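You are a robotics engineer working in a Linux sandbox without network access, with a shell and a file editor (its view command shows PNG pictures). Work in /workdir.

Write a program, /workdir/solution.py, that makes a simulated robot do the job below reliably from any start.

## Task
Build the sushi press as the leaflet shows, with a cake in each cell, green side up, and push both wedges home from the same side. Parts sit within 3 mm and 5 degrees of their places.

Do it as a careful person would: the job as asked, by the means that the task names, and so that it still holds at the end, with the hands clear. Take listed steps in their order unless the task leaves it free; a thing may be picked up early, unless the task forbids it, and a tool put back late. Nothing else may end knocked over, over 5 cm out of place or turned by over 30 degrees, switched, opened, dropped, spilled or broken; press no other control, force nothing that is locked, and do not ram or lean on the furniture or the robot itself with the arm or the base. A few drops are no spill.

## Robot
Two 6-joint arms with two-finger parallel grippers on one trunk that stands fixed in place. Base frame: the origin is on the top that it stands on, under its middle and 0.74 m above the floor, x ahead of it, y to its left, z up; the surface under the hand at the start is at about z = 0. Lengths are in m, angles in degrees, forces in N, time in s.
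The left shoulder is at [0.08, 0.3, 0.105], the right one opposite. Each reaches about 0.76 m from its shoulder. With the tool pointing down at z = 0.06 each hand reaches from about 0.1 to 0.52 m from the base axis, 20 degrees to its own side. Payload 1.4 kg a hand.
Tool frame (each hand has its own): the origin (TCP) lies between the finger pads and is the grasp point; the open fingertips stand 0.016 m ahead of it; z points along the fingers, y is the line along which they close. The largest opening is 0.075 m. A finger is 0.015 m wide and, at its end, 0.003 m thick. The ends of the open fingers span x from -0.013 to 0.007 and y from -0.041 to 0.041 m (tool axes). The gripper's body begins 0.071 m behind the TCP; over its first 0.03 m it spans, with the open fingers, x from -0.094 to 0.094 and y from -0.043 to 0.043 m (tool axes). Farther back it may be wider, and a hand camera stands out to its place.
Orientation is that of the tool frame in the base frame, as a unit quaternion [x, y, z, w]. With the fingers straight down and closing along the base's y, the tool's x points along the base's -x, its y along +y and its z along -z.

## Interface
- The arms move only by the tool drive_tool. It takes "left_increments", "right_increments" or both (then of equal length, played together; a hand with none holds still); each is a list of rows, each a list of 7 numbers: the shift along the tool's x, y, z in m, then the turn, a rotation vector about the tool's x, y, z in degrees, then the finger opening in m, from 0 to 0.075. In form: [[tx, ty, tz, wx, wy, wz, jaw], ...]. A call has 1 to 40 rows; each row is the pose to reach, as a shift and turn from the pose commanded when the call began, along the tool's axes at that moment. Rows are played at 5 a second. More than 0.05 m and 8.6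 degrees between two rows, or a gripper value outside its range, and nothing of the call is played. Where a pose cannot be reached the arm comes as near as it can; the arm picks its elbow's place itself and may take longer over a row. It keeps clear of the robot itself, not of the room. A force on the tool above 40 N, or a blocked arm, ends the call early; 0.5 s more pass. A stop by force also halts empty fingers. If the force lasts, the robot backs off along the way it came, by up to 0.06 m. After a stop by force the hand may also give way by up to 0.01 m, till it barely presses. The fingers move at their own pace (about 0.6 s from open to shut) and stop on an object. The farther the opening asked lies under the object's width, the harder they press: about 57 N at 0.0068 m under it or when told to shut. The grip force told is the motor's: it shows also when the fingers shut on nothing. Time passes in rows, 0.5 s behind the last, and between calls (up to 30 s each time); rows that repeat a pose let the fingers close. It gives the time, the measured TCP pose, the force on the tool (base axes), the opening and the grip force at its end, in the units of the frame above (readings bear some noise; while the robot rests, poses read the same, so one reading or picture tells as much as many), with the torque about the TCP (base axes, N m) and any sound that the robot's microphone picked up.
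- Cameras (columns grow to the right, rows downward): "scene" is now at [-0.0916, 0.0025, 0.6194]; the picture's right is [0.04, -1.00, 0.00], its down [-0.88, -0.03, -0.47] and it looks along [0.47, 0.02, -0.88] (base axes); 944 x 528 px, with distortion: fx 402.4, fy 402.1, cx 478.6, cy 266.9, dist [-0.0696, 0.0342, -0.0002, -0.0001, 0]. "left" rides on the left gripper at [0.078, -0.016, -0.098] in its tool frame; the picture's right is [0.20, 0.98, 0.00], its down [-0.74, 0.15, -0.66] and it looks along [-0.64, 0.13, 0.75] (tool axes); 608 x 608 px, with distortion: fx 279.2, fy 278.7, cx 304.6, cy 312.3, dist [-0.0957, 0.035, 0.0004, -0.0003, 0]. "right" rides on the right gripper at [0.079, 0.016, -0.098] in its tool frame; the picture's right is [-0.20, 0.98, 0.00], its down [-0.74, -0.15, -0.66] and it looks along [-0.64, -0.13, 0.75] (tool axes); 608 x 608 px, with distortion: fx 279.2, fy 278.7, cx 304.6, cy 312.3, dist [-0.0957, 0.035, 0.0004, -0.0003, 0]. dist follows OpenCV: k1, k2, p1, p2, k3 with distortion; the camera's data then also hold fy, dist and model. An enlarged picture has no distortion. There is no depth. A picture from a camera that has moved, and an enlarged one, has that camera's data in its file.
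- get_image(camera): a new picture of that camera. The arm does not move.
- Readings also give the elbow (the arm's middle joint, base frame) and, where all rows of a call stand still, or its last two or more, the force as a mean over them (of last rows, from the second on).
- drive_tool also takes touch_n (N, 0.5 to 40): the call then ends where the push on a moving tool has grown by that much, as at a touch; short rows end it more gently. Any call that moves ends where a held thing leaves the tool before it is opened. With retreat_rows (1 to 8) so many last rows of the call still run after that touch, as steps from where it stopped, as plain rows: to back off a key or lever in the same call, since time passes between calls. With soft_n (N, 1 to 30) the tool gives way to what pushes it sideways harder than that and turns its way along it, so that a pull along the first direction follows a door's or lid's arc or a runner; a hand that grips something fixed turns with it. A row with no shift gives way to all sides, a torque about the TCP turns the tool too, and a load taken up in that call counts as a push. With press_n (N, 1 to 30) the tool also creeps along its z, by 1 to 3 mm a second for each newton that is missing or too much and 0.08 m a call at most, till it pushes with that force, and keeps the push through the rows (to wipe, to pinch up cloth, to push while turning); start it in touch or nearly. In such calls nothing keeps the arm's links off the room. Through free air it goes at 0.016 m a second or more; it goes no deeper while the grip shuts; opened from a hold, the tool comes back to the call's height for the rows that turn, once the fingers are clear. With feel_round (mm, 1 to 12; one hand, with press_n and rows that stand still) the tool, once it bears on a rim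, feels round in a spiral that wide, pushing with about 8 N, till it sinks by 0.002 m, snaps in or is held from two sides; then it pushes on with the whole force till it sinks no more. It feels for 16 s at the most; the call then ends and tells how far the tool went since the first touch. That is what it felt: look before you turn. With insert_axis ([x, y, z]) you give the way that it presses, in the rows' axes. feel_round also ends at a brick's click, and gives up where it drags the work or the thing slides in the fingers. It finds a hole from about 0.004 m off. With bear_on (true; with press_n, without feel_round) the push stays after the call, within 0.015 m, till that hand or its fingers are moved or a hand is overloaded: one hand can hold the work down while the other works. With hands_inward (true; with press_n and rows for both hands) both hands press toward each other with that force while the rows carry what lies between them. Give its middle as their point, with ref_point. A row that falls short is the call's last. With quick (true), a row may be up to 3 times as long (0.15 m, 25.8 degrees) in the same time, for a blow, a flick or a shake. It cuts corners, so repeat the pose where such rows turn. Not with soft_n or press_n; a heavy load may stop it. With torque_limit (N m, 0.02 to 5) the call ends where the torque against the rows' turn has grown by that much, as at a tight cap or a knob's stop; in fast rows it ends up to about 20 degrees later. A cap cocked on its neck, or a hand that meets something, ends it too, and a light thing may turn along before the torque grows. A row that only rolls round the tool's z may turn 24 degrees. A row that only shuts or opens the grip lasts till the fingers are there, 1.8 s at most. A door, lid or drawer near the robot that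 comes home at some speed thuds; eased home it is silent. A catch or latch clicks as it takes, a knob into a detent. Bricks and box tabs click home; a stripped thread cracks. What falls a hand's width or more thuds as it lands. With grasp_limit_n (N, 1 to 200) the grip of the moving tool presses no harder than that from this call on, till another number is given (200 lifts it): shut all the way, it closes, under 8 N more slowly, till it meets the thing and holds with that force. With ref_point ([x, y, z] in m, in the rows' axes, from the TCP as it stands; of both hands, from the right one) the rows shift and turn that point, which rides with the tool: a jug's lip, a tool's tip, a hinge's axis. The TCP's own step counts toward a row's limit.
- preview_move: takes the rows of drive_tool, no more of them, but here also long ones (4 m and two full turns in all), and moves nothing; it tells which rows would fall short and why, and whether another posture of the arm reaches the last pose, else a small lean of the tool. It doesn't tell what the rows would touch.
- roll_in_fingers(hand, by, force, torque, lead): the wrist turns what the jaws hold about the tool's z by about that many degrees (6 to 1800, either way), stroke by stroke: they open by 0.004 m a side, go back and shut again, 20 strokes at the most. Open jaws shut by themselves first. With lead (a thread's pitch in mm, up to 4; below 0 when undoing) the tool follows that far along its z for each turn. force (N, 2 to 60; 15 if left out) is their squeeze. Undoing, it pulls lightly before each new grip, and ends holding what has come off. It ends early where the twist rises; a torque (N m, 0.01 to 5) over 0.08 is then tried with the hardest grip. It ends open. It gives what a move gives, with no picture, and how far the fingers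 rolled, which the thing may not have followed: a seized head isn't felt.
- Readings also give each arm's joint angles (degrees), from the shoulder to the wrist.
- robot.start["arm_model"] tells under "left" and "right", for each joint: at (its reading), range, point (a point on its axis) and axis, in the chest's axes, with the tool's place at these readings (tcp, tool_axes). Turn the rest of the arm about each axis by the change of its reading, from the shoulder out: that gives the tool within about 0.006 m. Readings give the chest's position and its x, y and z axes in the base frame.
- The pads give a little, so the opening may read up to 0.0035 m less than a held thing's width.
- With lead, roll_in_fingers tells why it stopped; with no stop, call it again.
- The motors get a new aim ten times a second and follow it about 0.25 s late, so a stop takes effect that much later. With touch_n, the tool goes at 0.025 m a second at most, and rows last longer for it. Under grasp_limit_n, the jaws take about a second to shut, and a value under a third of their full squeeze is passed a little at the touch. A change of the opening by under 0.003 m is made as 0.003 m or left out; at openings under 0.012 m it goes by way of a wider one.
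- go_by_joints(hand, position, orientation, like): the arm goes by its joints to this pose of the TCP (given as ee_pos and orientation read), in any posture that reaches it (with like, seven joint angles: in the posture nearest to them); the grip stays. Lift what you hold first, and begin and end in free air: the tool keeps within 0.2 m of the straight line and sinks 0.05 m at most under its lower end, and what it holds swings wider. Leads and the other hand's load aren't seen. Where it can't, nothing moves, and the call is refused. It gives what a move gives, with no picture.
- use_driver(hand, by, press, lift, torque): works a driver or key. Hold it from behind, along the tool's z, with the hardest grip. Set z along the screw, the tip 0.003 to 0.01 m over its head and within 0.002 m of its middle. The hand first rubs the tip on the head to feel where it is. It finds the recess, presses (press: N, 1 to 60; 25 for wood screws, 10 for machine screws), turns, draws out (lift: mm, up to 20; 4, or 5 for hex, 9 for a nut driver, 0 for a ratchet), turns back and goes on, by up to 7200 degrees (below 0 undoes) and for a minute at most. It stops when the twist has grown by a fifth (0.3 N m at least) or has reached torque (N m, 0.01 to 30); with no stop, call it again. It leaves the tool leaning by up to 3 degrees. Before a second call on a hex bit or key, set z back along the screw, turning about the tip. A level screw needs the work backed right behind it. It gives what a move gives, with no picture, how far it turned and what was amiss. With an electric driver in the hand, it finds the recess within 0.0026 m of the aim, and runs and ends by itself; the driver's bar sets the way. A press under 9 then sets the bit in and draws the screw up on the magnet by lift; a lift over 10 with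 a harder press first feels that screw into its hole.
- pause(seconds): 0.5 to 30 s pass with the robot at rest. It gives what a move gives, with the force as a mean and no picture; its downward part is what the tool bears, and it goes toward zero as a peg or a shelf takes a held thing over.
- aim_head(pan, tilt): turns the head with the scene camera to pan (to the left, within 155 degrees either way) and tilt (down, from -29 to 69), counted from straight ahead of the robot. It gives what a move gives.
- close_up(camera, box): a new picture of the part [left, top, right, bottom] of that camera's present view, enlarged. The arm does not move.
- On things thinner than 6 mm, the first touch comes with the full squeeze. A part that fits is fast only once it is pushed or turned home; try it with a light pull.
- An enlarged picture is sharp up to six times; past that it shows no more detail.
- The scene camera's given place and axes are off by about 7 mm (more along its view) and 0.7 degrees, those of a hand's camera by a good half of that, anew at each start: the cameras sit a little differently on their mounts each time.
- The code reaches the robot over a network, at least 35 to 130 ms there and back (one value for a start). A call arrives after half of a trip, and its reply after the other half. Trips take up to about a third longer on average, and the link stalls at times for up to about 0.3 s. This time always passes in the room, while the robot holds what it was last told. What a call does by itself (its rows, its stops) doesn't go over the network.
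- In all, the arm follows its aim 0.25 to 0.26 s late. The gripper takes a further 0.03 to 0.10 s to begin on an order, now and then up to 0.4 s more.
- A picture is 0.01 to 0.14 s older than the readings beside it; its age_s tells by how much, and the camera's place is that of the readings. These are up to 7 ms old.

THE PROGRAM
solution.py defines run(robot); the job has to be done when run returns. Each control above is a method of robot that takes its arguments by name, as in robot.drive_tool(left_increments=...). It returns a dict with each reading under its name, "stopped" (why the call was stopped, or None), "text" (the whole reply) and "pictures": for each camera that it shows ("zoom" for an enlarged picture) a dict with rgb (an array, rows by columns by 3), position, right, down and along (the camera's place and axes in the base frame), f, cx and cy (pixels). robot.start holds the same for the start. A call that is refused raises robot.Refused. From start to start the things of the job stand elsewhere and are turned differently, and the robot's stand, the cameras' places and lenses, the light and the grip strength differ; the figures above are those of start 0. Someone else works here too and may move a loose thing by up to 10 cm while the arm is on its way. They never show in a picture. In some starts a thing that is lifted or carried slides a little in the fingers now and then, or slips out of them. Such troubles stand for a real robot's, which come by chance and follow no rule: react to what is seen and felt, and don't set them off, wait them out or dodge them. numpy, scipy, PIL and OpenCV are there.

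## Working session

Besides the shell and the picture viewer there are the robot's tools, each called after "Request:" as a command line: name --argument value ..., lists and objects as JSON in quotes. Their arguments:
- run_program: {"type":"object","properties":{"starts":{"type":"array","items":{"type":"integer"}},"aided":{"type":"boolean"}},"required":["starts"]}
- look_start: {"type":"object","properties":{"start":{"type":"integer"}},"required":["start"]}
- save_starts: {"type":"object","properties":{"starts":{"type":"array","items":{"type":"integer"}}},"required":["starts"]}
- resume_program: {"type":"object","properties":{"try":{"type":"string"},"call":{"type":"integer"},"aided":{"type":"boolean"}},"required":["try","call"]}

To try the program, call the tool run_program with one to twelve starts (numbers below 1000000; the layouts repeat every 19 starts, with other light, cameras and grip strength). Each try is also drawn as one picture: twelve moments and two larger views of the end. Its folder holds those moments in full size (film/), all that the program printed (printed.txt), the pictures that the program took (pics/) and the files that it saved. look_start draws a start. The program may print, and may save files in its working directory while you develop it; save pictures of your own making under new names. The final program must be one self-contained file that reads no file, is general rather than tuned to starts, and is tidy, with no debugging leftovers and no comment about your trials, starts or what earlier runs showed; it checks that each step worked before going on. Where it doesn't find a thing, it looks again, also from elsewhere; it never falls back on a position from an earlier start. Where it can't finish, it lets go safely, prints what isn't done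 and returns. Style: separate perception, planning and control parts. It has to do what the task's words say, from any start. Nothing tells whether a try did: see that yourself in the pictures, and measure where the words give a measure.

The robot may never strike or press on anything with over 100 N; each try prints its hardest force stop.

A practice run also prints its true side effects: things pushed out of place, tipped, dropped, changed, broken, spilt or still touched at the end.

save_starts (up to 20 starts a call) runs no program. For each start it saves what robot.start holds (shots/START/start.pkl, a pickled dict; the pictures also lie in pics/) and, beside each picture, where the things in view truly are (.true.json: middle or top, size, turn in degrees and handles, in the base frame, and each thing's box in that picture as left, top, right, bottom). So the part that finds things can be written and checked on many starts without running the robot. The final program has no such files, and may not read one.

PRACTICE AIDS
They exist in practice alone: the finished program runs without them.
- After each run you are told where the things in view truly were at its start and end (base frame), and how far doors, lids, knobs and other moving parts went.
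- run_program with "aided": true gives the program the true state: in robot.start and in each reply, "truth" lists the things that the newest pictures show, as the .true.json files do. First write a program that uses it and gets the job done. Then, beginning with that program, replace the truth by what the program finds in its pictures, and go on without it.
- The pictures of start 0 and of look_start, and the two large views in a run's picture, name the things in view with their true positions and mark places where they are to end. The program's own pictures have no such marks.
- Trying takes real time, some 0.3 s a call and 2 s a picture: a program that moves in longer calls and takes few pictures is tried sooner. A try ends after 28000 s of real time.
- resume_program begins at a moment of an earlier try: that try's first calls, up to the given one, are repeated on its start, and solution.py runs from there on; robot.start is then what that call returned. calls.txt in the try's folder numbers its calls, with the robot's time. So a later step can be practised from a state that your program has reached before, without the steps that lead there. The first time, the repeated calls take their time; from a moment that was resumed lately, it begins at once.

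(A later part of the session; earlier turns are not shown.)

```bash
cd /workdir && cat src/70_job.py
```

```text
# ======================================================================================
# Control: the job
# ======================================================================================
FOLDED = np.array([0, 0, 0, 70, 0, 0]) * DEG
GROPING = (0, 0, 2.5, -2.5, 5, -5)
MOVES_PER_SLOT, PUSHES = 20, 4


class Job:
    """Builds the press slot by slot, and looks after each step whether it worked."""

    def __init__(self, robot):
        self.rig, self.world = Rig(robot), World()
        self.arms = {side: Arm(self.rig, side) for side in SIDES}
        self.calibrations = {side: arm.calibration for side, arm in self.arms.items()}
        self.eyes, self.troubled = Eyes(self.rig, self.arms, self.world), False

    @contextlib.contextmanager
    def step(self, name):
        """A step that may go wrong, for whatever reason; the table is then looked over before the next one."""
        try:
            yield
        except Exception as trouble:
            print(f'{name}: {trouble}.')
            self.troubled = True

    # ---------------------------------------------------------------- getting about
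    def mover(self, arm):
        others = [node for other in self.arms.values() if other is not arm for node in other.nodes()]
        return arm.mover(Space(self.world.obstacles(without=arm.held) + others))

    def travel(self, arm, q):
        margins = (10 * MM, 5 * MM) if arm.calibrated else (24 * MM, 14 * MM)
        path = self.mover(arm).path(arm.q, q, margins)
        if path is None:
            raise Trouble(f'no free way for the {arm.side} arm')
        arm.follow(path)

    def park(self, arm):
        if travel(arm.q, PARKED[arm.side]) > 30 * MM:
            self.travel(arm, PARKED[arm.side])

    def use(self, side):
        """Gets the other arm out of the way and this one ready."""
        arm = self.arms[side]
        for other in self.arms.values():
            if other is not arm:
                self.park(other)
        if not arm.calibrated:
            self.calibrate(arm)
        return arm

    def calibrate(self, arm):
        """Looks at the press from postures that tell most about where the arm truly is."""
        base, good = self.world.base, 0
        arm.set_jaw(WIDEST)
        postures = self.mover(arm).viewpoints(base.T[:3, 3] + 0.04 * Z, (0.2, 0.32), [], 60)
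        for _ in range(min(10, len(postures))):
            gains = [np.linalg.slogdet(arm.calibration.expected_camera(q)[1])[1] - 2 * travel(arm.q, q) for q in postures]
            self.travel(arm, postures.pop(int(np.argmax(gains))))
            if self.eyes.check_press():
                arm.calibration.doubt(1.0 * bool(good))
                raise Trouble('the press has been moved')
            view = self.eyes.hand_view(arm, base.corners() if good > 1 else None, 10 * MM)
            good += self.eyes.fit_press(arm, [view])
            if good == 5:
                arm.calibrated = True
                return
        arm.calibration.doubt(1.0 * bool(good))
        raise Trouble(f'the {arm.side} camera does not make out the press')

    # ---------------------------------------------------------------- finding things
    def prepare(self):
        """Takes the arms out of the scene camera's way and finds the things on the table."""
        for arm in self.arms.values():
            arm.follow([arm.q, FOLDED, PARKED[arm.side]])
        pan = self.rig.readings['head pan, tilt'][0]
        for change in (0, 15, -15, 35, -35):
            self.eyes.aim_head(pan + change)
            wide = self.eyes.find_base()
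            if wide:
                with self.step('Looking for the parts'):
                    self.sweep(self.eyes.survey(wide))
                return
        raise Trouble('the base of the press is not to be seen')

    def sweep(self, wide, needed=None):
        """Searches with the hands' cameras for missing parts where the scene camera could not see; for a needed kind, everywhere."""
        grid = np.stack(np.meshgrid(*[np.arange(*span, 0.02) for span in self.world.zone()], [0.02], indexing='ij'), -1)[:, :, 0]
        spots = grid.reshape(-1, 3)
        weights = np.where(wide.inside(wide.project(spots), 10) & wide.unhidden(spots, self.world.bodies), 1.0, 8.0)
        weights[(spots[:, 0] < 0.04) | ~in_sight(spots.mean(0) + 100 * Z, spots, self.world.obstacles()[1:], 0.0)] = 0.0
        if self.world.lost_at is not None:
            weights *= 1 + 30 * (np.linalg.norm((spots - self.world.lost_at)[:, :2], axis=1) < 0.06)
        for _ in range(14):
            urgent = needed and self.lacks(needed)
            if not self.world.missing(RESTS) or self.holder() or not (urgent or (weights > 1).sum() > 12):
                return
            target = spots[(ndimage.gaussian_filter(weights.reshape(grid.shape[:2]), 3).ravel() * (weights > 0)).argmax()]
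            weights[np.linalg.norm(spots - target, axis=1) < 0.05] = 0.0
            arm = self.use('left' if target[1] > 0 else 'right')
            if self.turn_camera_to(arm, target):
                view = self.eyes.search_missing(arm)
                near = np.linalg.norm(spots - arm.camera.T[:3, 3], axis=1) < 0.42
                weights[near & view.inside(view.project(spots), 50) & view.unhidden(spots, self.world.bodies)] = 0.0

    def lacks(self, kind):
        """Whether no part of that kind is known to lie about, or one of them has been lost."""
        lost = self.world.lost_at is not None and self.world.missing([kind])
        return bool(lost) or not any(body.kind == kind for body in self.world.loose())

    def turn_camera_to(self, arm, target, without=None):
        """Takes the hand to a new place from which its camera sees a point; False if there is none."""
        self.back_off(arm)
        arm.set_jaw(WIDEST)
        postures = self.mover(arm).viewpoints(target, (0.17, 0.3), self.world.obstacles(without)[1:], 12)
        postures = [q for q in postures if travel(arm.q, q) > 60 * MM]
        if postures:
            self.travel(arm, min(postures, key=lambda q: travel(arm.q, q)))
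        return bool(postures)

    # ---------------------------------------------------------------- taking a part
    def pick(self, slot):
        choice = choose_part(self.world, self.calibrations, slot)
        if choice is None:
            for body in self.world.loose():
                if body.kind == slot.kind:
                    self.look_again(body)
            raise Trouble(f'no {slot.kind} can be taken')
        router, visit = choice
        arm, body = self.use(visit.side), router.body
        self.hover(arm, visit.T, visit)
        if not self.eyes.fit_loose(arm, body):
            self.eyes.find_again(arm, body)
            return
        if body.kind != slot.kind:
            return
        if body.kind != 'long wall' and slot is self.world.next_slot() and slot.has_taken(self.world.base, body):
            self.world.seat(slot, body)
            slot.visit = visit
            return
        planned, visit = visit, router.take(arm.side, visit.grip, body.T)
        if visit is None or np.greater(distance(visit.T, planned.T), (9 * MM, 12 * DEG)).any():
            return
        self.grasp(arm, body, visit)

    def look_again(self, body):
        """Looks for a part from close by; forgets it if it isn't there."""
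        arm = self.use('left' if body.middle()[1] > 0 else 'right')
        self.turn_camera_to(arm, body.middle(), body)
        self.eyes.find_again(arm, body)

    def back_off(self, arm):
        way = self.mover(arm).way_out(arm.q, 20 * MM)
        if way:
            arm.follow(way)

    def grasp(self, arm, body, visit):
        grip = visit.grip
        arm.jaw = visit.jaw
        body.failed_grips += (grip.T,)
        arm.slide(moved(visit.T, visit.away))
        arm.feel_to(moved(visit.T, 4 * MM * unit(visit.away)), LIGHT_TOUCH)
        if arm.feel_to(visit.T, LIGHT_TOUCH) > 3 * MM:
            arm.slide(moved(visit.T, visit.away))
            raise Trouble(f'the fingers met something on their way to the {body.kind}')
        if body.kind == 'cake':
            arm.shut_softly(grip.width)
        else:
            arm.set_jaw(0.0, grasp_limit_n=SQUEEZE)
        if not least_width(body.kind, grip.width) < arm.width() < grip.width + 3 * MM:
            if body.kind in CROSS_WALLS and grip.width < 12 * MM and 4 * MM < arm.width() < 11 * MM:
                body.thickness += np.sign(arm.width() - grip.width)
                self.world.sort_cross_walls()
            arm.set_jaw(max(visit.jaw, min(arm.width() + 6 * MM, WIDEST)))
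            arm.slide(moved(visit.T, visit.away))
            raise Trouble(f'the fingers did not close on the {body.kind} as they should')
        arm.take_hold(body, grip)
        height = body.middle()[2]
        arm.slide(moved(arm.tool(), FIRST_LIFT * Z))
        seen = self.eyes.fit_held(arm, self.eyes.hand_view(arm, body.corners(), 10 * MM), first=True)
        if body.middle()[2] < height + FIRST_LIFT / 2:
            self.release(arm, visit)
            raise Trouble(f'the {body.kind} did not come up with the fingers')
        body.failed_grips = body.failed_grips[:-1]
        if seen and body.kind != 'cake' and grip.flush:
            self.eyes.learn_from_grip(arm, grip)

    # ---------------------------------------------------------------- putting it down
    def put(self, arm, slot):
        self.check_walls()
        router = Router(self.world, self.calibrations, arm.held, slot)
        visit = router.next_visit(arm.side, arm.grip())
        if visit is None:
            raise Trouble(f'no place for the {arm.held.kind} as it is held')
        if visit.drop is None:
            self.set_down(arm, visit)
        else:
            self.insert(arm, slot, router, visit)

    def check_walls(self):
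        """Checks the press and its long walls, which fall over easily; True if the press has been moved."""
        has_moved = self.eyes.check_press()
        if self.eyes.toppled_walls():
            raise Trouble('a long wall does not show in its groove')
        return has_moved

    def carry_to(self, arm, part):
        """Carries the held part to a pose; False if a look before the last stretch shows that it has slid in the fingers."""
        planned = part @ arm.grip().T
        way = self.mover(arm).way_out(arm.calibration.joints(planned), 10 * MM)
        if way and len(way) > 1:
            self.travel(arm, way[-1])
            self.look_at_held(arm)
            if np.greater(distance(part @ arm.grip().T, planned), (5 * MM, 4 * DEG)).any():
                return False
        self.travel(arm, arm.calibration.joints(part @ arm.grip().T))
        return True

    def look_at_held(self, arm, *points):
        """Fits the held part anew and gives the hand's view, which also shows the points."""
        view = self.eyes.hand_view(arm, np.vstack([arm.held.corners(), *points]), 15 * MM)
        self.eyes.fit_held(arm, view)
        return view

    def release(self, arm, visit):
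        arm.let_go(visit.jaw)
        if arm.slide(moved(arm.tool(), visit.away)):
            raise Trouble('the opened hand is caught')

    def set_down(self, arm, visit):
        body = arm.held
        if not self.carry_to(arm, moved(visit.part, 15 * MM * Z)):
            return
        arm.feel_to(moved(visit.part, -3 * MM * Z) @ arm.grip().T, LIGHT_TOUCH)
        self.release(arm, visit)
        body.T = self.world.ground().resting_prior(body, 1, 1).mean
        body.rested += (body.T,)

    def insert(self, arm, slot, router, visit):
        body, base, slot.visit = arm.held, self.world.base, visit
        home = inverse(base.T) @ moved(visit.part, -visit.drop * router.way)

        def part_at(out):
            return base.T @ moved(home, out * slot.way)
        if not self.carry_to(arm, part_at(slot.clear)):
            return
        self.align(arm, part_at(slot.clear), part_at(0))
        visit = router.seat(arm.side, arm.grip(), part_at(0))
        if visit is None or visit.cost > slot.visit.cost + 2.5:
            return
        mouth = slot.entry + 5 * MM
        if slot.clear > mouth + 10 * MM:
            arm.feel_to(part_at(mouth) @ arm.grip().T, LIGHT_TOUCH)
            self.align(arm, part_at(mouth), part_at(0))
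        for attempt, aside in enumerate(GROPING[:1] if body.kind == 'cake' else GROPING):
            aside = aside * (0.6 if body.kind == 'wedge' else 1) * MM * unit(np.cross(arm.tool()[:3, 1], router.way))
            if attempt:
                arm.slide(part_at(mouth) @ arm.grip().T)
                if self.check_walls():
                    break
                self.align(arm, moved(part_at(mouth), aside), part_at(0))
            if self.enter(arm, slot, part_at, visit.drop, aside):
                self.release(arm, visit)
                self.world.seat(slot, body)
                slot.visit = visit
                self.confirm(arm, slot)
                return
            print(f'The {slot.name} stuck short of its place.')
        arm.slide(moved(arm.tool(), (part_at(slot.clear) - body.T)[:3, 3]))

    def enter(self, arm, slot, part_at, drop, aside):
        """Moves the held part from the mouth of its slot to where it is let go; False if it missed.

        A part that jams well inside is let go there: drawn back, it could lift its neighbours.
        """
        if slot.kind == 'wedge':
            return self.thread(arm, moved(part_at(slot.entry - 8 * MM), aside), part_at(drop))
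        begun = moved(part_at(slot.entry - 4.5 * MM), aside)
        if slot.kind == 'cake':
            return self.ease_down(arm, begun) and self.ease_down(arm, part_at(drop))
        if slot.kind in CROSS_WALLS and not self.ease_down(arm, begun):
            return False
        return self.lower(arm, moved(part_at(drop), aside), not drop) or arm.held.T[2, 3] < begun[2, 3] - 2.5 * MM

    def lower(self, arm, part, to_rest):
        """Lowers the held part to a pose, and a little beyond if it is to come to rest there; False if it sticks."""
        beyond = 1.5 * MM * to_rest
        force = LIGHT_TOUCH if arm.held.kind in ('cake', 'lid') else FIRM_TOUCH
        arm.feel_to(moved(part, -beyond * Z) @ arm.grip().T, force)
        return arm.held.T[2, 3] - part[2, 3] < 2.5 * MM

    def thread(self, arm, begun, home):
        """Puts a wedge's tip into its post and slides it on along the bar; False if the tip missed.

        The light press yields to a miss unfelt, so this is told from a picture.
        """
        arm.feel_to(begun @ arm.grip().T, LIGHT_TOUCH)
        view = self.look_at_held(arm, apply(home, arm.held.shape.corners))
        reckoned = arm.held.T[2, 3]
        if not self.eyes.fit_pushed_press(arm, view) or (inverse(arm.held.T) @ begun)[1, 3] > 4.5 * MM:
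            return False
        on_bar = home[2, 3] - 0.3 * MM - np.clip(arm.held.T[2, 3] - reckoned, -1 * MM, 2 * MM)
        for part in (begun, home):
            arm.feel_to(moved(part, (on_bar - part[2, 3]) * Z) @ arm.grip().T, LIGHT_TOUCH)
        return True

    def ease_down(self, arm, part):
        """Lowers the held part a short way; False if it met something. It then turns in the grip, mostly unfelt."""
        reached, before = self.lower(arm, part, False), arm.held.corners()
        self.look_at_held(arm)
        return reached and np.linalg.norm(arm.held.corners() - before, axis=1).max() < (3.5 if arm.held.kind == 'cake' else 2.5) * MM

    def align(self, arm, part, home):
        """Brings the held part to a pose by the press, as the hand's camera sees them both."""
        corners = arm.held.shape.corners
        for _ in range(4):
            view = self.look_at_held(arm, apply(home, corners))
            if not self.eyes.fit_press(arm, [view]) and not self.eyes.fit_press(arm, [self.eyes.hand_view(arm)]):
                arm.calibration.doubt(0.15)
                raise Trouble('the press does not show where it should')
            if arm.held.kind == 'bar':
                self.eyes.fit_bar_ends(arm.held)
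                arm.held_at = arm.held.local
            error = np.linalg.norm(arm.held.corners() - apply(part, corners), axis=1).max()
            if error > 0.6 * MM and 1.5 * MM < arm.feel_to(part @ arm.grip().T, FIRM_TOUCH) < 4 * MM:
                arm.feel_to(part @ arm.grip().T, FIRM_TOUCH)
            if error < 2.5 * MM:
                return

    def inspect(self, arm, slot, from_here):
        """Fits a part that was let go in its slot, if need be also from elsewhere; False if it doesn't show."""
        body, seen = slot.body, False
        for attempt in range(not from_here, 3):
            if attempt and not self.turn_camera_to(arm, slot.top(self.world.base), body):
                break
            self.world.seat(slot, body)
            seen = self.eyes.fit_seated(arm, slot, slot.visit.drop or 0.0)
            if seen and (attempt or slot.has_taken(self.world.base, body)):
                break
        return seen

    def confirm(self, arm, slot, from_here=True):
        """Looks whether the part has gone into its place; if not, it counts as loose again."""
        body, seen = slot.body, self.inspect(arm, slot, from_here)
        if seen and slot.has_taken(self.world.base, body):
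            if body.kind != 'wedge':
                self.world.seat(slot, body)
            return True
        print(f'The {slot.name} does not sit in its place.')
        self.world.unseat(slot)
        if not seen:
            self.world.forget(body)
        return False

    # ---------------------------------------------------------------- the wedges
    def drive_home(self, slot):
        """Looks at a wedge in its post and pushes it to its depth; True if it was there already."""
        base, further, visit = self.world.base, 0.0, wedge_squeeze(self.world, self.calibrations, slot)
        arm = self.use(visit.side)
        self.hover(arm, visit.T, visit)
        for push in range(PUSHES):
            if not self.confirm(arm, slot):
                return False
            if slot.holds(base, slot.body):
                return push == 0
            depth = slot.offset(base, slot.body)[0][1]
            further -= np.clip(depth / 2, -1 * MM, 1 * MM) * bool(push)
            if not -19 * MM < depth < PLAY['wedge'][0][1] * MM:
                self.reset_wedge(self.use(slot.visit.side), slot)
            visit = wedge_squeeze(self.world, self.calibrations, slot, further)
            arm = self.use(visit.side)
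            self.squeeze_in(arm, slot, visit)
        self.confirm(arm, slot)
        return False

    def squeeze_in(self, arm, slot, visit):
        behind = np.clip(slot.offset(self.world.base, slot.body)[0][1] + 9 * MM, -11 * MM, 0) * visit.part[:3, 1]
        self.hover(arm, moved(visit.T, behind), visit)
        self.eyes.fit_press(arm, [self.eyes.hand_view(arm, slot.body.corners(), 60 * MM)], without=slot.body)
        if arm.feel_to(moved(visit.T, behind), LIGHT_TOUCH) < 4 * MM:
            arm.slide(visit.T)
            for jaw in visit.grip.width + np.array([12, 8, 4, 0]) * MM:
                arm.set_jaw(jaw, grasp_limit_n=GENTLE_SQUEEZE)
            arm.set_jaw(visit.jaw)
        arm.slide(moved(arm.tool(), visit.away))
        self.eyes.check_press()

    def reset_wedge(self, arm, slot):
        """Takes a wedge that is too deep or too far out by the head again, and leaves it just short of its place."""
        base, body, visit = self.world.base, slot.body, slot.visit
        grip, depth = shift(y=-3 * MM) @ visit.grip.T, slot.offset(base, body)[0][1]
        self.hover(arm, body.T @ grip, visit)
        arm.feel_to(body.T @ grip, LIGHT_TOUCH)
        arm.set_jaw(0.0, grasp_limit_n=GENTLE_SQUEEZE)
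        if abs(arm.width() - visit.grip.width) < 2 * MM:
            for along in (depth, -slot.drops[0]):
                body.T = slot.poses(base)[0] @ shift(y=along)
                arm.feel_to(body.T @ grip, LIGHT_TOUCH)
        arm.set_jaw(visit.jaw)
        arm.slide(moved(arm.tool(), visit.away))

    def hover(self, arm, T, visit):
        """Brings the hand, opened as for the visit, to where it would set out for a pose."""
        if abs(arm.jaw - visit.jaw) > 1 * MM:
            self.back_off(arm)
            arm.set_jaw(visit.jaw)
        if distance(arm.tool(), moved(T, visit.away))[0] > 20 * MM or distance(arm.tool(), T)[1] > 10 * DEG:
            self.travel(arm, arm.calibration.joints(moved(T, visit.away)))
        else:
            arm.slide(moved(T, visit.away))

    # ---------------------------------------------------------------- the whole
    def holder(self):
        return next((arm for arm in self.arms.values() if arm.held), None)

    def recover(self):
        """Finds out anew where things are after something went wrong."""
        for arm in self.arms.values():
            if arm.has_lost_hold():
                body = arm.part_with()
                self.back_off(arm)
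                arm.set_jaw(WIDEST)
                self.eyes.find_again(arm, body)
        for arm in self.arms.values():
            self.park(arm)
        wide, slot = self.eyes.survey(), self.world.next_slot()
        if self.holder() or self.reclaim(slot):
            return
        self.sweep(wide, slot.kind)
        if self.lacks(slot.kind):
            raise Trouble(f'a {slot.kind} is not to be found')

    def reclaim(self, slot):
        """Looks whether a part that was lost or doubted at its slot lies in it after all."""
        world = self.world
        there = [body for body in world.loose() if body.kind == slot.kind and slot.is_near(world.base, body.middle(), 15 * MM)]
        fallen = world.missing([slot.kind]) and world.lost_at is not None and slot.is_near(world.base, world.lost_at, 0.1)
        if not slot.visit or not (there or fallen):
            return False
        arm = self.use(slot.visit.side)
        if not there:
            there = [Body(slot.kind, slot.poses(world.base)[0])]
            world.bodies += there
        world.seat(slot, there[0])
        return self.confirm(arm, slot, from_here=False)

    def advance(self, slot):
        """Makes one move toward filling a slot. What lies on the press out of its turn is taken off first."""
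        world, arm = self.world, self.holder()
        if arm and arm.held.kind == slot.kind:
            self.put(arm, slot)
        elif arm:
            self.unload(arm)
        else:
            strays = [body for body in world.loose() if body.kind != slot.kind and world.on_press(body)]
            self.pick(world.next_slot(max(strays, key=lambda body: body.middle()[2]).kind) if strays else slot)

    def fill(self):
        """Works on the first empty slot till none is left; False if one of them takes too many moves."""
        world = self.world
        while slot := world.next_slot():
            slot.moves += 1
            if slot.moves > MOVES_PER_SLOT:
                return False
            with self.step(f'The {slot.name}'):
                if self.troubled or (not self.holder() and self.lacks(slot.kind)):
                    self.recover()
                self.troubled = False
                if world.next_slot() is slot:
                    self.advance(slot)
            if slot.body:
                world.lost_at = None
        return True

    def build(self):
        """Fills the slots in their order. Work on one wedge can loosen the other, so they are seen to in turn."""
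        self.prepare()
        wedges = [slot for slot in self.world.slots if slot.kind == 'wedge']
        for round_ in range(1, 2 * PUSHES):
            if not self.fill():
                return
            with self.step('Pushing a wedge home'):
                if self.drive_home(wedges[round_ % 2]) and round_ > 1 and not self.world.unfinished():
                    return

    def unload(self, arm):
        """Lays the held part on the table or, if no place is found there, on whatever is under it."""
        slot = next(slot for slot in self.world.slots if slot.kind == arm.held.kind)
        router = Router(self.world, self.calibrations, arm.held, slot)
        visit = router.relay(arm.side, arm.grip())[1] or router.lay_aside(arm.side, arm.grip())
        if visit:
            self.set_down(arm, visit)
        else:
            arm.feel_to(moved(arm.tool(), -arm.held.corners()[:, 2].min() * Z), LIGHT_TOUCH)
            arm.let_go(min(arm.width() + 10 * MM, WIDEST))

    def leave(self):
        """Empties both hands and takes them clear."""
        for arm in sorted(self.arms.values(), key=lambda arm: arm.held is None):
            for _ in range(6):
                with self.step(f'Clearing the {arm.side} hand'):
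                    if arm.has_lost_hold():
                        arm.part_with()
                    if not arm.held:
                        self.park(arm)
                        break
                    self.unload(arm)


def run(robot):
    job = Job(robot)
    with job.step('Giving up'):
        job.build()
    job.leave()
    undone = [slot.name for slot in job.world.unfinished()]
    print('Not in place: ' + ', '.join(undone) + '.' if undone else 'The press is built.')
```

```bash
cd /workdir && cat src/60_arms.py src/52_grips.py src/50_space.py
```

```text
# ======================================================================================
# Control: the arms
# ======================================================================================
ROW_SHIFT, ROW_TURN, LEG_ROWS = 40 * MM, 8 * DEG, 18
LIGHT_TOUCH, FIRM_TOUCH, SURE_TOUCH = 5.0, 8.0, 12.0
SQUEEZE, GENTLE_SQUEEZE = 40.0, 15.0


class Trouble(Exception):
    """A step did not work."""


class Rig:
    """The robot and its latest readings."""

    def __init__(self, robot):
        self.robot, self.readings = robot, dict(robot.start)

    def call(self, control, **arguments):
        try:
            reply = getattr(self.robot, control)(**arguments)
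        except self.robot.Refused as refusal:
            raise Trouble(f'{control} was refused: {refusal}') from None
        self.readings.update(reply)
        return reply


def least_width(kind, width):
    """The least opening that the fingers read while they hold a part that wide."""
    return width - (13 * MM if kind == 'cake' else max(3.5 * MM, 0.12 * width))


def legs(side, path):
    """Cuts a path of joint angles at its corners into legs of tool poses, each of which sets off and ends gently."""
    qs = [path[0]]
    for a, b in zip(path, path[1:]):
        count = math.ceil(travel(a, b) / (10 * MM) - 1e-6)
        qs += [a + (b - a) * (i + 1) / count for i in range(count)]
    poses, steps = [tool_pose(side, q) for q in qs], np.diff(qs, axis=0)
    rows = np.cumsum([0] + [max(*np.divide(distance(A, B), (ROW_SHIFT, ROW_TURN)), np.abs(step).max() / ROW_TURN)
                            for A, B, step in zip(poses, poses[1:], steps)])
    corners = [i + 1 for i, (u, v) in enumerate(zip(steps, steps[1:])) if unit(u) @ unit(v) < math.cos(25 * DEG)]
    ends = rows[[0] + corners + [-1]]
    for begin, end in zip(ends, ends[1:]):
        cuts = np.linspace(begin, end, math.ceil((end - begin) / LEG_ROWS) + 1)
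        for first, last in zip(cuts, cuts[1:]):
            shares = np.linspace(0, 1, math.ceil(1.5 * (last - first)) + 3)[1:]
            stations = first + (last - first) * shares ** 2 * (3 - 2 * shares)
            yield [tool_pose(side, q) for q in np.transpose([np.interp(stations, rows, joint) for joint in np.transpose(qs)])]


class Arm:
    """One arm: where it reads that it is, where it truly is, what it holds, and its moves."""

    def __init__(self, rig, side):
        self.rig, self.side, self.jaw = rig, side, WIDEST
        self.calibration = Calibration(side, inverse(self._told_tool()) @ told_pose(rig.robot.start['pictures'][side]))
        self.camera, self.calibrated = Node(np.eye(4)), False
        self.held, self.held_width, self.held_at = None, 0.0, None
        self.update(self._told_tool())
        self.command, self.free_moves = self.reading, 0

    def _told_tool(self):
        readings = self.rig.readings
        return pose(readings[f'{self.side}_ee_pos'], Rotation.from_quat(readings[f'{self.side}_orientation']).as_matrix())

    def update(self, reading):
        self.reading, self.q = reading, joint_angles(self.side, reading)
        self.camera.T = self.calibration.tool(self.q) @ self.calibration.mount()

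    def tool(self):
        return self.camera.T @ inverse(self.calibration.mount())

    def width(self):
        return self.rig.readings[f'{self.side}_gripper_width']

    def grip(self):
        return Grip(self.held.kind, inverse(self.held.T) @ self.tool(), self.held_width)

    def nodes(self):
        return arm_nodes(self.calibration, self.q, self.width())

    def mover(self, space):
        load = self.held and (inverse(self.tool()) @ self.held.T, PART_CLOUDS[self.held.kind])
        return Mover(self.calibration, space, max(self.jaw, self.width()), load)

    def drive(self, poses, **options):
        """Plays tool poses as the arm would read them; gives the reason if it was stopped.

        Rows count from the pose last commanded, which is never told: the readings scatter round it, so it is averaged.
        """
        twists = [to_twist(inverse(self.command) @ T) for T in poses]
        rows = [[*map(float, v[:3]), *map(float, v[3:] / DEG), float(self.jaw)] for v in twists]
        stopped = self.rig.call('drive_tool', **{f'{self.side}_increments': rows}, **options)['stopped']
        self.update(self._told_tool())
        missed = distance(poses[-1], self.reading)[0]
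        if stopped or missed > 6 * MM:
            self.command, self.free_moves = self.reading, 0
        elif np.abs(twists).max() > 1e-4:
            self.free_moves += 1
            self.command = blend(poses[-1], self.reading, max(0.45 if missed > 1.8 * MM else 0.12, 1 / (self.free_moves + 1)))
        if stopped and self.held and 'left the tool' in stopped:
            return self.drive([self.command]) or stopped
        if self.has_lost_hold():
            raise Trouble(f'the {self.held.kind} has slipped from the fingers')
        return stopped

    def follow(self, path):
        for leg in legs(self.side, path):
            stopped = self.drive(leg)
            if stopped:
                raise Trouble(f'the {self.side} arm was stopped: {stopped}')

    def slide(self, T, **options):
        """Moves the tool straight to a true pose; gives the reason if it was stopped."""
        q = self.calibration.joints(T)
        if joint_margin(q) < -1.5 * DEG:
            raise Trouble(f'a pose is beyond the reach of the {self.side} arm')
        goal = tool_pose(self.side, q)
        length, angle = distance(self.command, goal)
        return self.drive(line(self.command, goal, max(8 * MM, length / 38), max(3 * DEG, angle / 38)) + [goal], **options)

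    def feel_to(self, T, force):
        """Slides toward a pose till it is there or something is in the way; gives the distance left.

        The joints' friction can feel like a touch, so after each stop it goes on more firmly.
        """
        left = distance(self.tool(), T)[0]
        for _ in range(8):
            stopped, before = self.slide(T, touch_n=force), left
            left = distance(self.tool(), T)[0]
            if not stopped or left < 1 * MM or (before - left < 1 * MM and force >= SURE_TOUCH):
                break
            force = min(1.6 * force, 1.4 * SURE_TOUCH)
        return left

    def set_jaw(self, jaw, **options):
        self.jaw = jaw
        for _ in range(5):
            before = self.width()
            self.drive([self.command], **options)
            if abs(self.width() - jaw) < 1 * MM or abs(self.width() - before) < 0.4 * MM:
                break

    def shut_softly(self, width):
        """Grips a cake. The least squeeze, which leaves no dent, varies; a feeble grip is let go and taken anew."""
        opening = self.jaw
        for attempt, (squeeze, share) in enumerate([(1.0, 0.9)] + [(1.5, 0.9)] * 4 + [(2.0, 0.9)] * 4 + [(2.0, 0.94)] * 4, 1):
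            self.set_jaw(0.0, grasp_limit_n=squeeze)
            if self.width() < share * width:
                return
            self.set_jaw(opening - attempt % 3 * MM)

    def take_hold(self, body, grip):
        """Notes that a body sits in the fingers. Their pads have centred it and turned it square to them."""
        pads, planned = inverse(body.T) @ self.tool() @ PAD, grip.square @ PAD
        closing = planned[:3, 1]
        squared = frame(pads[:3, 3] + closing * (closing @ (planned - pads)[:3, 3]),
                        pads[:3, 2] - closing * (closing @ pads[:3, 2]), closing)
        body.T = self.tool() @ PAD @ inverse(squared)
        body.ride_on(self.camera)
        self.held, self.held_width, self.held_at = body, grip.width, body.local

    def has_lost_hold(self):
        return self.held is not None and self.width() < least_width(self.held.kind, self.held_width)

    def part_with(self):
        """Notes that the held body no longer rides in the fingers; gives it."""
        body, self.held = self.held, None
        body.ride_on(None)
        body.shape, body.grain = SHAPES[body.kind], None
        return body

    def let_go(self, jaw):
        self.part_with()
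        self.set_jaw(jaw)


# ======================================================================================
# Planning: ways to hold each kind of part
# ======================================================================================
WIDEST = 75 * MM
PAD = pose((1.5 * MM, 0, 8 * MM))
OFF_PAD = inverse(PAD)
PAD_SPACING = 2.0
PAD_POINTS = MM * np.array([(x, 0, z) for z in np.arange(-9, 16, PAD_SPACING)
                            for x in np.arange(6, -18 + 0.875 * max(z, 0), -PAD_SPACING)])


def cross_wall_pinches(thickness):
    return [(1, thickness, 0, [(x, 0, 30) for x in (0, -8, 8, -16, 16, -46, 46)] + [(x, 0, 7) for x in (0, -14, 14)]),
            (2, 38, 0.5, [(x, 0, 19) for x in (0, -17, 17, -44, 44)]),
            (0, 54.8, 2, [(0, 0, 6)])]


# Pairs of opposite faces: their axis, their distance, a price for using them, and points midway between them (mm).
TAPERED = [(2, 11.5, 1.5, [(0, 12, 5.75)]), (2, 10.7, 1.5, [(0, 20, 5.35)])]
PINCHES = {'long wall': [(1, 10, 0, [(x, 0, z) for x in (0, -56, 56) for z in (36, 8)]),
                         (2, 44, 1, [(x, 0, 22) for x in (0, -56, 56)]),
                         (0, 48.8, 1, [(x, 0, 38) for x in (0, -56, 56)]),
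                         (0, 11.4, 1, [(x, 0, 38) for x in (-97.3, 97.3)])],
           'end wall': cross_wall_pinches(10),
           'divider': cross_wall_pinches(6),
           'cake': [(1, 50, 0, [(x, 0, z) for x in (0, -13, 13) for z in (23, 8)]),
                    (0, 45, 0, [(0, y, z) for y in (0, -15, 15) for z in (23, 8)]),
                    (2, 29.8, 1, [(0, 0, 14.9), (0, -15, 14.9), (0, 15, 14.9), (-18, 0, 14.9), (18, 0, 14.9)])],
           'lid': [(1, 15.8, 0, [(x, 0, 35) for x in (0, -25, 25, -50, 50)]),
                   (1, 29.6, 0.5, [(x, 0, 25) for x in (0, -40, 40, -72, 72)]),
                   (1, 54.4, 1, [(x, 0, 9) for x in (0, -56, 56)]),
                   (2, 38, 1, [(x, 0, 19) for x in (0, -50, 50)]),
                   (0, 48.8, 1, [(0, y, 8) for y in (-20, 20)])],
           'bar': [(1, 30, 0, [(x, 0, 8) for x in (0, -20, 20, -40, 40, -65, 65, -90, 90)]),
                   (2, 14, 1, [(x, y, 7) for x in (0, -50, 50) for y in (-8, 8)])],
           'wedge': [(0, 13.8, 0, [(0, y, z) for y in (-19, -24) for z in (11, 15)]),
                     (2, 19.9, 0, [(0, -19, 9.95)]),
                     (0, 8, 1, [(0, 4, 7), (0, 18, 6)]),
                     (1, 60, 1, [(0, 0, 5)])] + TAPERED}


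class Grip:
    """The tool's pose in a part's frame, and the part's width between the pads."""

    def __init__(self, kind, T, width):
        self.kind, self.T, self.width, self.gaps = kind, T, width, {}

    def own_gap(self, jaw, mount):
        """The gap between the opened hand and the part itself."""
        if jaw not in self.gaps:
            self.gaps[jaw] = PART_SPACES[self.kind].gap(hand_clouds(self.T, jaw, mount))
        return self.gaps[jaw]


class Pinch(Grip):
    """A planned grip on a pair of faces, with a price for how poorly it holds.

    A cake, which bears only a light squeeze, asks for more of the pads and for a grip nearer its middle.
    The hand may come askew (lean and twist, about its x and z); the part then turns as the pads close, into `square`.
    """

    def __init__(self, kind, faces, square, askew=(0.0, 0.0)):
        axis, width, price = faces[:3]
        super().__init__(kind, square @ PAD @ turn(X, askew[0]) @ turn(Z, askew[1]) @ OFF_PAD if any(askew) else square, width * MM)
        self.faces, self.square, self.askew = faces, square, np.array(askew)
        self.flush = not any(askew) and faces not in TAPERED
        self.attitude = tuple(np.round(square[:3, 1:3].ravel(), 2))
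        shape, points = SHAPES[kind], apply(self.T, PAD_POINTS)
        closing = self.T[:3, 1] / self.T[axis, 1]
        points = points + np.outer(square[axis, 3] - points[:, axis], closing)
        inset = (width / 2 - 1.2) * MM * closing
        held = points[(shape.material_at(points + inset) >= 0) & (shape.material_at(points - inset) >= 0)]
        area, self.cost = len(held) * PAD_SPACING ** 2, math.inf
        if area >= 24 and np.abs(askew).max() < 38 * DEG:
            lever = np.linalg.norm(held.mean(0) - shape.face_points.mean(0))
            good_area, good_lever = (300, 11 * MM) if kind == 'cake' else (110, 45 * MM)
            self.cost = (price + max(good_area / area, 0.5) + (lever / good_lever) ** 2
                         + (askew[0] / (20 * DEG)) ** 2 + (askew[1] * shape.radius / (15 * MM)) ** 2)

    def varied(self, rng, scale):
        x, z, spin, lean, twist = rng.normal(size=5) * scale * (5 * MM, 2 * MM, 7 * DEG, 10 * DEG, 12 * DEG)
        return Pinch(self.kind, self.faces, self.square @ PAD @ shift(x, 0, z) @ turn(Y, spin) @ OFF_PAD, self.askew + (lean, twist))


@functools.cache
def grips_of(kind):
    """The square grips of a kind of part in which the pads cover enough of it, and their poses as one array."""
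    grips = []
    for faces in PINCHES[kind]:
        y, u, v = np.roll(np.eye(3), -faces[0], 0)
        for anchor, angle, depth in itertools.product(faces[3], np.arange(0, 360, 15) * DEG, (-8, -5, -2, 1, 4)):
            z = math.cos(angle) * u + math.sin(angle) * v
            grips += [Pinch(kind, faces, frame((np.array(anchor) + depth * z) * MM, z, closing) @ OFF_PAD) for closing in (y, -y)]
    grips = [grip for grip in grips if grip.cost < math.inf]
    return grips, np.array([grip.T for grip in grips])


PART_SPACES = {kind: Space([Node(np.eye(4), SHAPES[kind])]) for kind in PINCHES}
PART_CLOUDS = {kind: Cloud(skin(SHAPES[kind].solids, 6 * MM)) for kind in PINCHES}


# ======================================================================================
# Planning: clearance and paths
# ======================================================================================
SIGHT = 30 * MM
CARRY_HEIGHT = 60 * MM


class Cloud:
    """Points that ride on a moving frame, the room that they need, and a ball round them."""

    def __init__(self, points, room=0.0):
        self.points, self.room = np.asarray(points, np.float32), room
        self.centre = (self.points.min(0) + self.points.max(0)) / 2
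        self.radius = float(np.linalg.norm(self.points - self.centre, axis=1).max())


FINGER_CLOUDS = {sign: [Cloud(skin(shape.solids[:1], 4 * MM)), Cloud(skin(shape.solids[1:], 8 * MM), 1.5 * MM)]
                 for sign, shape in FINGERS.items()}
PALM_CLOUD, CAMERA_CLOUD = Cloud(skin(PALM.solids, 12 * MM), 3 * MM), Cloud(skin(CAMERA_BODY.solids, 8 * MM), 4 * MM)
LINK_CLOUDS = {k: Cloud(skin(shape.solids, 25 * MM), 6 * MM) for k, shape in LINKS.items() if k >= 2}


class Space:
    """Obstacles as convex solids. Gaps are measured to their faces' planes, so they err on the safe side."""

    def __init__(self, nodes):
        most = max(node.shape.planes.shape[1] for node in nodes)
        stack = []
        for node in nodes:
            planes = node.shape.planes @ inverse(node.T)
            stack.append(np.concatenate([planes] + [planes[:, :1]] * (most - planes.shape[1]), 1))
        self.planes = np.concatenate(stack).transpose(1, 0, 2).astype(np.float32)

    def gap(self, clouds):
        """The least gap to clouds given as (pose, cloud), up to SIGHT."""
        centres = np.array([T[:3, :3] @ cloud.centre + T[:3, 3] for T, cloud in clouds], np.float32)
        rough = (self.planes[..., :3] @ centres.T + self.planes[..., 3:]).max(0)
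        least = SIGHT
        for (T, cloud), gaps in zip(clouds, rough.T):
            near = np.nonzero(gaps < cloud.radius + cloud.room + least)[0]
            if len(near):
                planes = self.planes[:, near] @ T.astype(np.float32)
                least = min(least, float((planes[..., :3] @ cloud.points.T + planes[..., 3:]).max(0).min()) - cloud.room)
        return least


def hand_frames(T, jaw, mount):
    """Poses of the two fingers, the palm and the camera."""
    return T @ shift(y=jaw / 2), T @ shift(y=-jaw / 2), T, T @ mount


def hand_nodes(T, jaw, mount):
    return [Node(*pair) for pair in zip(hand_frames(T, jaw, mount), (FINGERS[1], FINGERS[-1], PALM, CAMERA_BODY))]


def hand_clouds(T, jaw, mount):
    plus, minus, palm, camera = hand_frames(T, jaw, mount)
    return ([(plus, c) for c in FINGER_CLOUDS[1]] + [(minus, c) for c in FINGER_CLOUDS[-1]]
            + [(palm, PALM_CLOUD), (camera, CAMERA_CLOUD)])


def lowest(clouds):
    return min(float((cloud.points @ T[2, :3]).min() + T[2, 3]) for T, cloud in clouds)


OWN_LINKS = {k: Space([Node(np.eye(4), LINKS[k])]) for k in (0, 1)}
OWN_LINKS[2] = Space([Node(np.eye(4), Shape([block((-40, 190), both(45), (0, 95))]))])


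class Mover:
    """One arm, with its jaws at some opening and perhaps a load, among obstacles."""

    def __init__(self, calibration, space, jaw, load=None):
        self.calibration, self.space, self.jaw, self.load = calibration, space, jaw, load
        self.mount = calibration.mount()

    def clouds(self, T):
        carried = [(T @ self.load[0], self.load[1])] if self.load else []
        return hand_clouds(T, self.jaw, self.mount) + carried

    def measure(self, q, sag=0.0):
        """The least gap to the obstacles, were the load to hang lower by `sag`; that to the arm itself; the lowest point's height."""
        links = self.calibration.links(q)
        clouds = self.clouds(links[-1])
        sagged = [(moved(clouds[-1][0], -sag * Z), self.load[1])] if self.load and sag else []
        gap = self.space.gap(clouds + sagged + [(links[k], cloud) for k, cloud in LINK_CLOUDS.items()])
        own = SIGHT
        for k, space in OWN_LINKS.items():
            back = inverse(links[k])
            own = min(own, space.gap([(back @ T, cloud) for T, cloud in clouds]))
        return gap, own, lowest(clouds)

    def gap(self, q, spare=0.5 * DEG):
        """The least gap in a posture. That to the arm itself counts less, as the robot keeps a margin of its own there."""
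        if joint_margin(q) < spare:
            return -1.0
        gap, own, _ = self.measure(q)
        return min(gap, own / 3 + 1 * MM)

    def is_free(self, q, margin):
        """Whether a posture is one for travelling in: well above the table, with room all round and more under a load."""
        if joint_margin(q) < 1.5 * DEG:
            return False
        gap, own, height = self.measure(q, 1.8 * margin)
        return gap >= margin and own >= min(margin, 9 * MM) and height >= CARRY_HEIGHT

    def straight(self, A, B, step=8 * MM):
        """Joint angles along the tool's straight way; None where they would have to leap."""
        qs = self.calibration.rough_joints(np.array([A] + line(A, B, step, 3 * DEG)))
        return qs if np.abs(np.diff(qs, axis=0)).max() < 15 * DEG else None

    def way_out(self, q, margin):
        """A short straight way from a tight spot into free air, as joint angles; None if there is none."""
        if self.is_free(q, margin):
            return [q]
        T = self.calibration.links(q)[-1]
        home = unit((ARM_FOOT[self.calibration.side] - T[:3, 3]) * (1, 1, 0))
        spare = min(joint_margin(q) - 1 * DEG, 0.5 * DEG)
        tight = min(self.gap(q, spare) - 0.7 * MM, 4 * MM)
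        options = [(up + 0.8 * abs(back) + 0.9 * abs(front) + 0.0012 * lean, up, back, front, lean)
                   for up in (0, 0.015, 0.03, 0.05, 0.075, 0.1) for back in (0, 0.03, 0.07, 0.12, -0.04)
                   for front in (0, 0.04, 0.09, -0.05) for lean in (0, 12, 25)]
        for _, up, back, front, lean in sorted(options)[1:]:
            end = pose(T[:3, 3] + up * Z + back * home - front * X, rotation(np.cross(Z, home) * lean * DEG) @ T[:3, :3])
            if self.is_free(self.calibration.rough_joints(end), margin):
                qs = self.straight(T, end)
                if qs is not None and all(self.gap(step, spare) >= tight for step in qs[1:]):
                    return [q] + list(qs[1:])
        return None

    def sweeps_free(self, a, b, margin):
        count = math.ceil(travel(a, b) / (1.6 * margin))
        order = sorted(range(1, count), key=lambda i: -(i & -i))
        return all(self.is_free(a + (b - a) * i / count, margin) for i in order)

    def connect(self, a, b, margin, tries=400):
        """A path between two free postures: straight in the joints, else by two random trees; shortened."""
        if self.sweeps_free(a, b, margin):
            return [a, b]
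        rng = np.random.default_rng(1)
        trees = [[(a, None)], [(b, None)]]
        for attempt in range(tries):
            grown, other = trees[attempt % 2], trees[1 - attempt % 2]
            width = min(1.0, 0.3 + attempt / 60) * np.array([25, 30, 30, 35, 30, 40]) * DEG
            goal = np.clip(a + (b - a) * rng.random() + rng.normal(size=6) * width - np.array([0, 12, 0, 10, 0, 0]) * DEG,
                           JOINT_LOW + 3 * DEG, JOINT_HIGH - 3 * DEG)
            near = min(grown, key=lambda node: travel(node[0], goal))
            goal = near[0] + (goal - near[0]) * min(1.0, 0.25 / travel(near[0], goal))
            if not (self.is_free(goal, margin) and self.sweeps_free(near[0], goal, margin)):
                continue
            grown.append((goal, near))
            for mate in sorted(other, key=lambda node: travel(node[0], goal))[:2]:
                if self.sweeps_free(goal, mate[0], margin):
                    path = branch(grown[-1])[::-1] + branch(mate)
                    return self.shorten(path if attempt % 2 == 0 else path[::-1], margin, rng)
        return None

    def shorten(self, path, margin, rng):
        for _ in range(25):
            i, j = sorted(rng.choice(len(path) - 1, 2, replace=False))
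            a, b = (path[k] + (path[k + 1] - path[k]) * rng.random() for k in (i, j))
            if self.sweeps_free(a, b, margin):
                path = path[:i + 1] + [a, b] + path[j + 1:]
        return path

    def path(self, a, b, margins):
        """Joint angles from one posture to another, out of and into tight spots; None if no way is found."""
        for margin in margins:
            leave, enter = self.way_out(a, margin), self.way_out(b, margin)
            middle = leave and enter and self.connect(leave[-1], enter[-1], margin)
            if middle:
                return leave[:-1] + middle + enter[-2::-1]
        return None

    def viewpoints(self, target, reaches, hiders, count):
        """Free postures in which the hand's camera sees a point, above the fingers in its picture."""
        rng = np.random.default_rng(2)
        angles = rng.uniform((-180, 125, -180), (180, 178, 180), (3000, 3))
        cameras = np.tile(np.eye(4), (len(angles), 1, 1))
        cameras[:, :3, :3] = Rotation.from_euler('ZYZ', angles, degrees=True).as_matrix()
        cameras[:, :3, 3] = target - cameras[:, :3, 2] * rng.uniform(*reaches, (len(angles), 1))
        qs = self.calibration.rough_joints(cameras @ turn(X, -20 * DEG) @ inverse(self.mount))
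        fit = joint_margin(qs) > 6 * DEG
        return list(itertools.islice((q for q, T in zip(qs[fit], cameras[fit])
                                      if in_sight(T[:3, 3], target[None], hiders, 0.0)[0] and self.is_free(q, 26 * MM)), count))


def travel(a, b):
    """About how far the hand's farthest point goes between two postures."""
    return float(np.linalg.norm((b - a) * (0.5, 0.45, 0.4, 0.27, 0.2, 0.16))) + 1e-9


def branch(node):
    return [node[0]] + (branch(node[1]) if node[1] else [])
```

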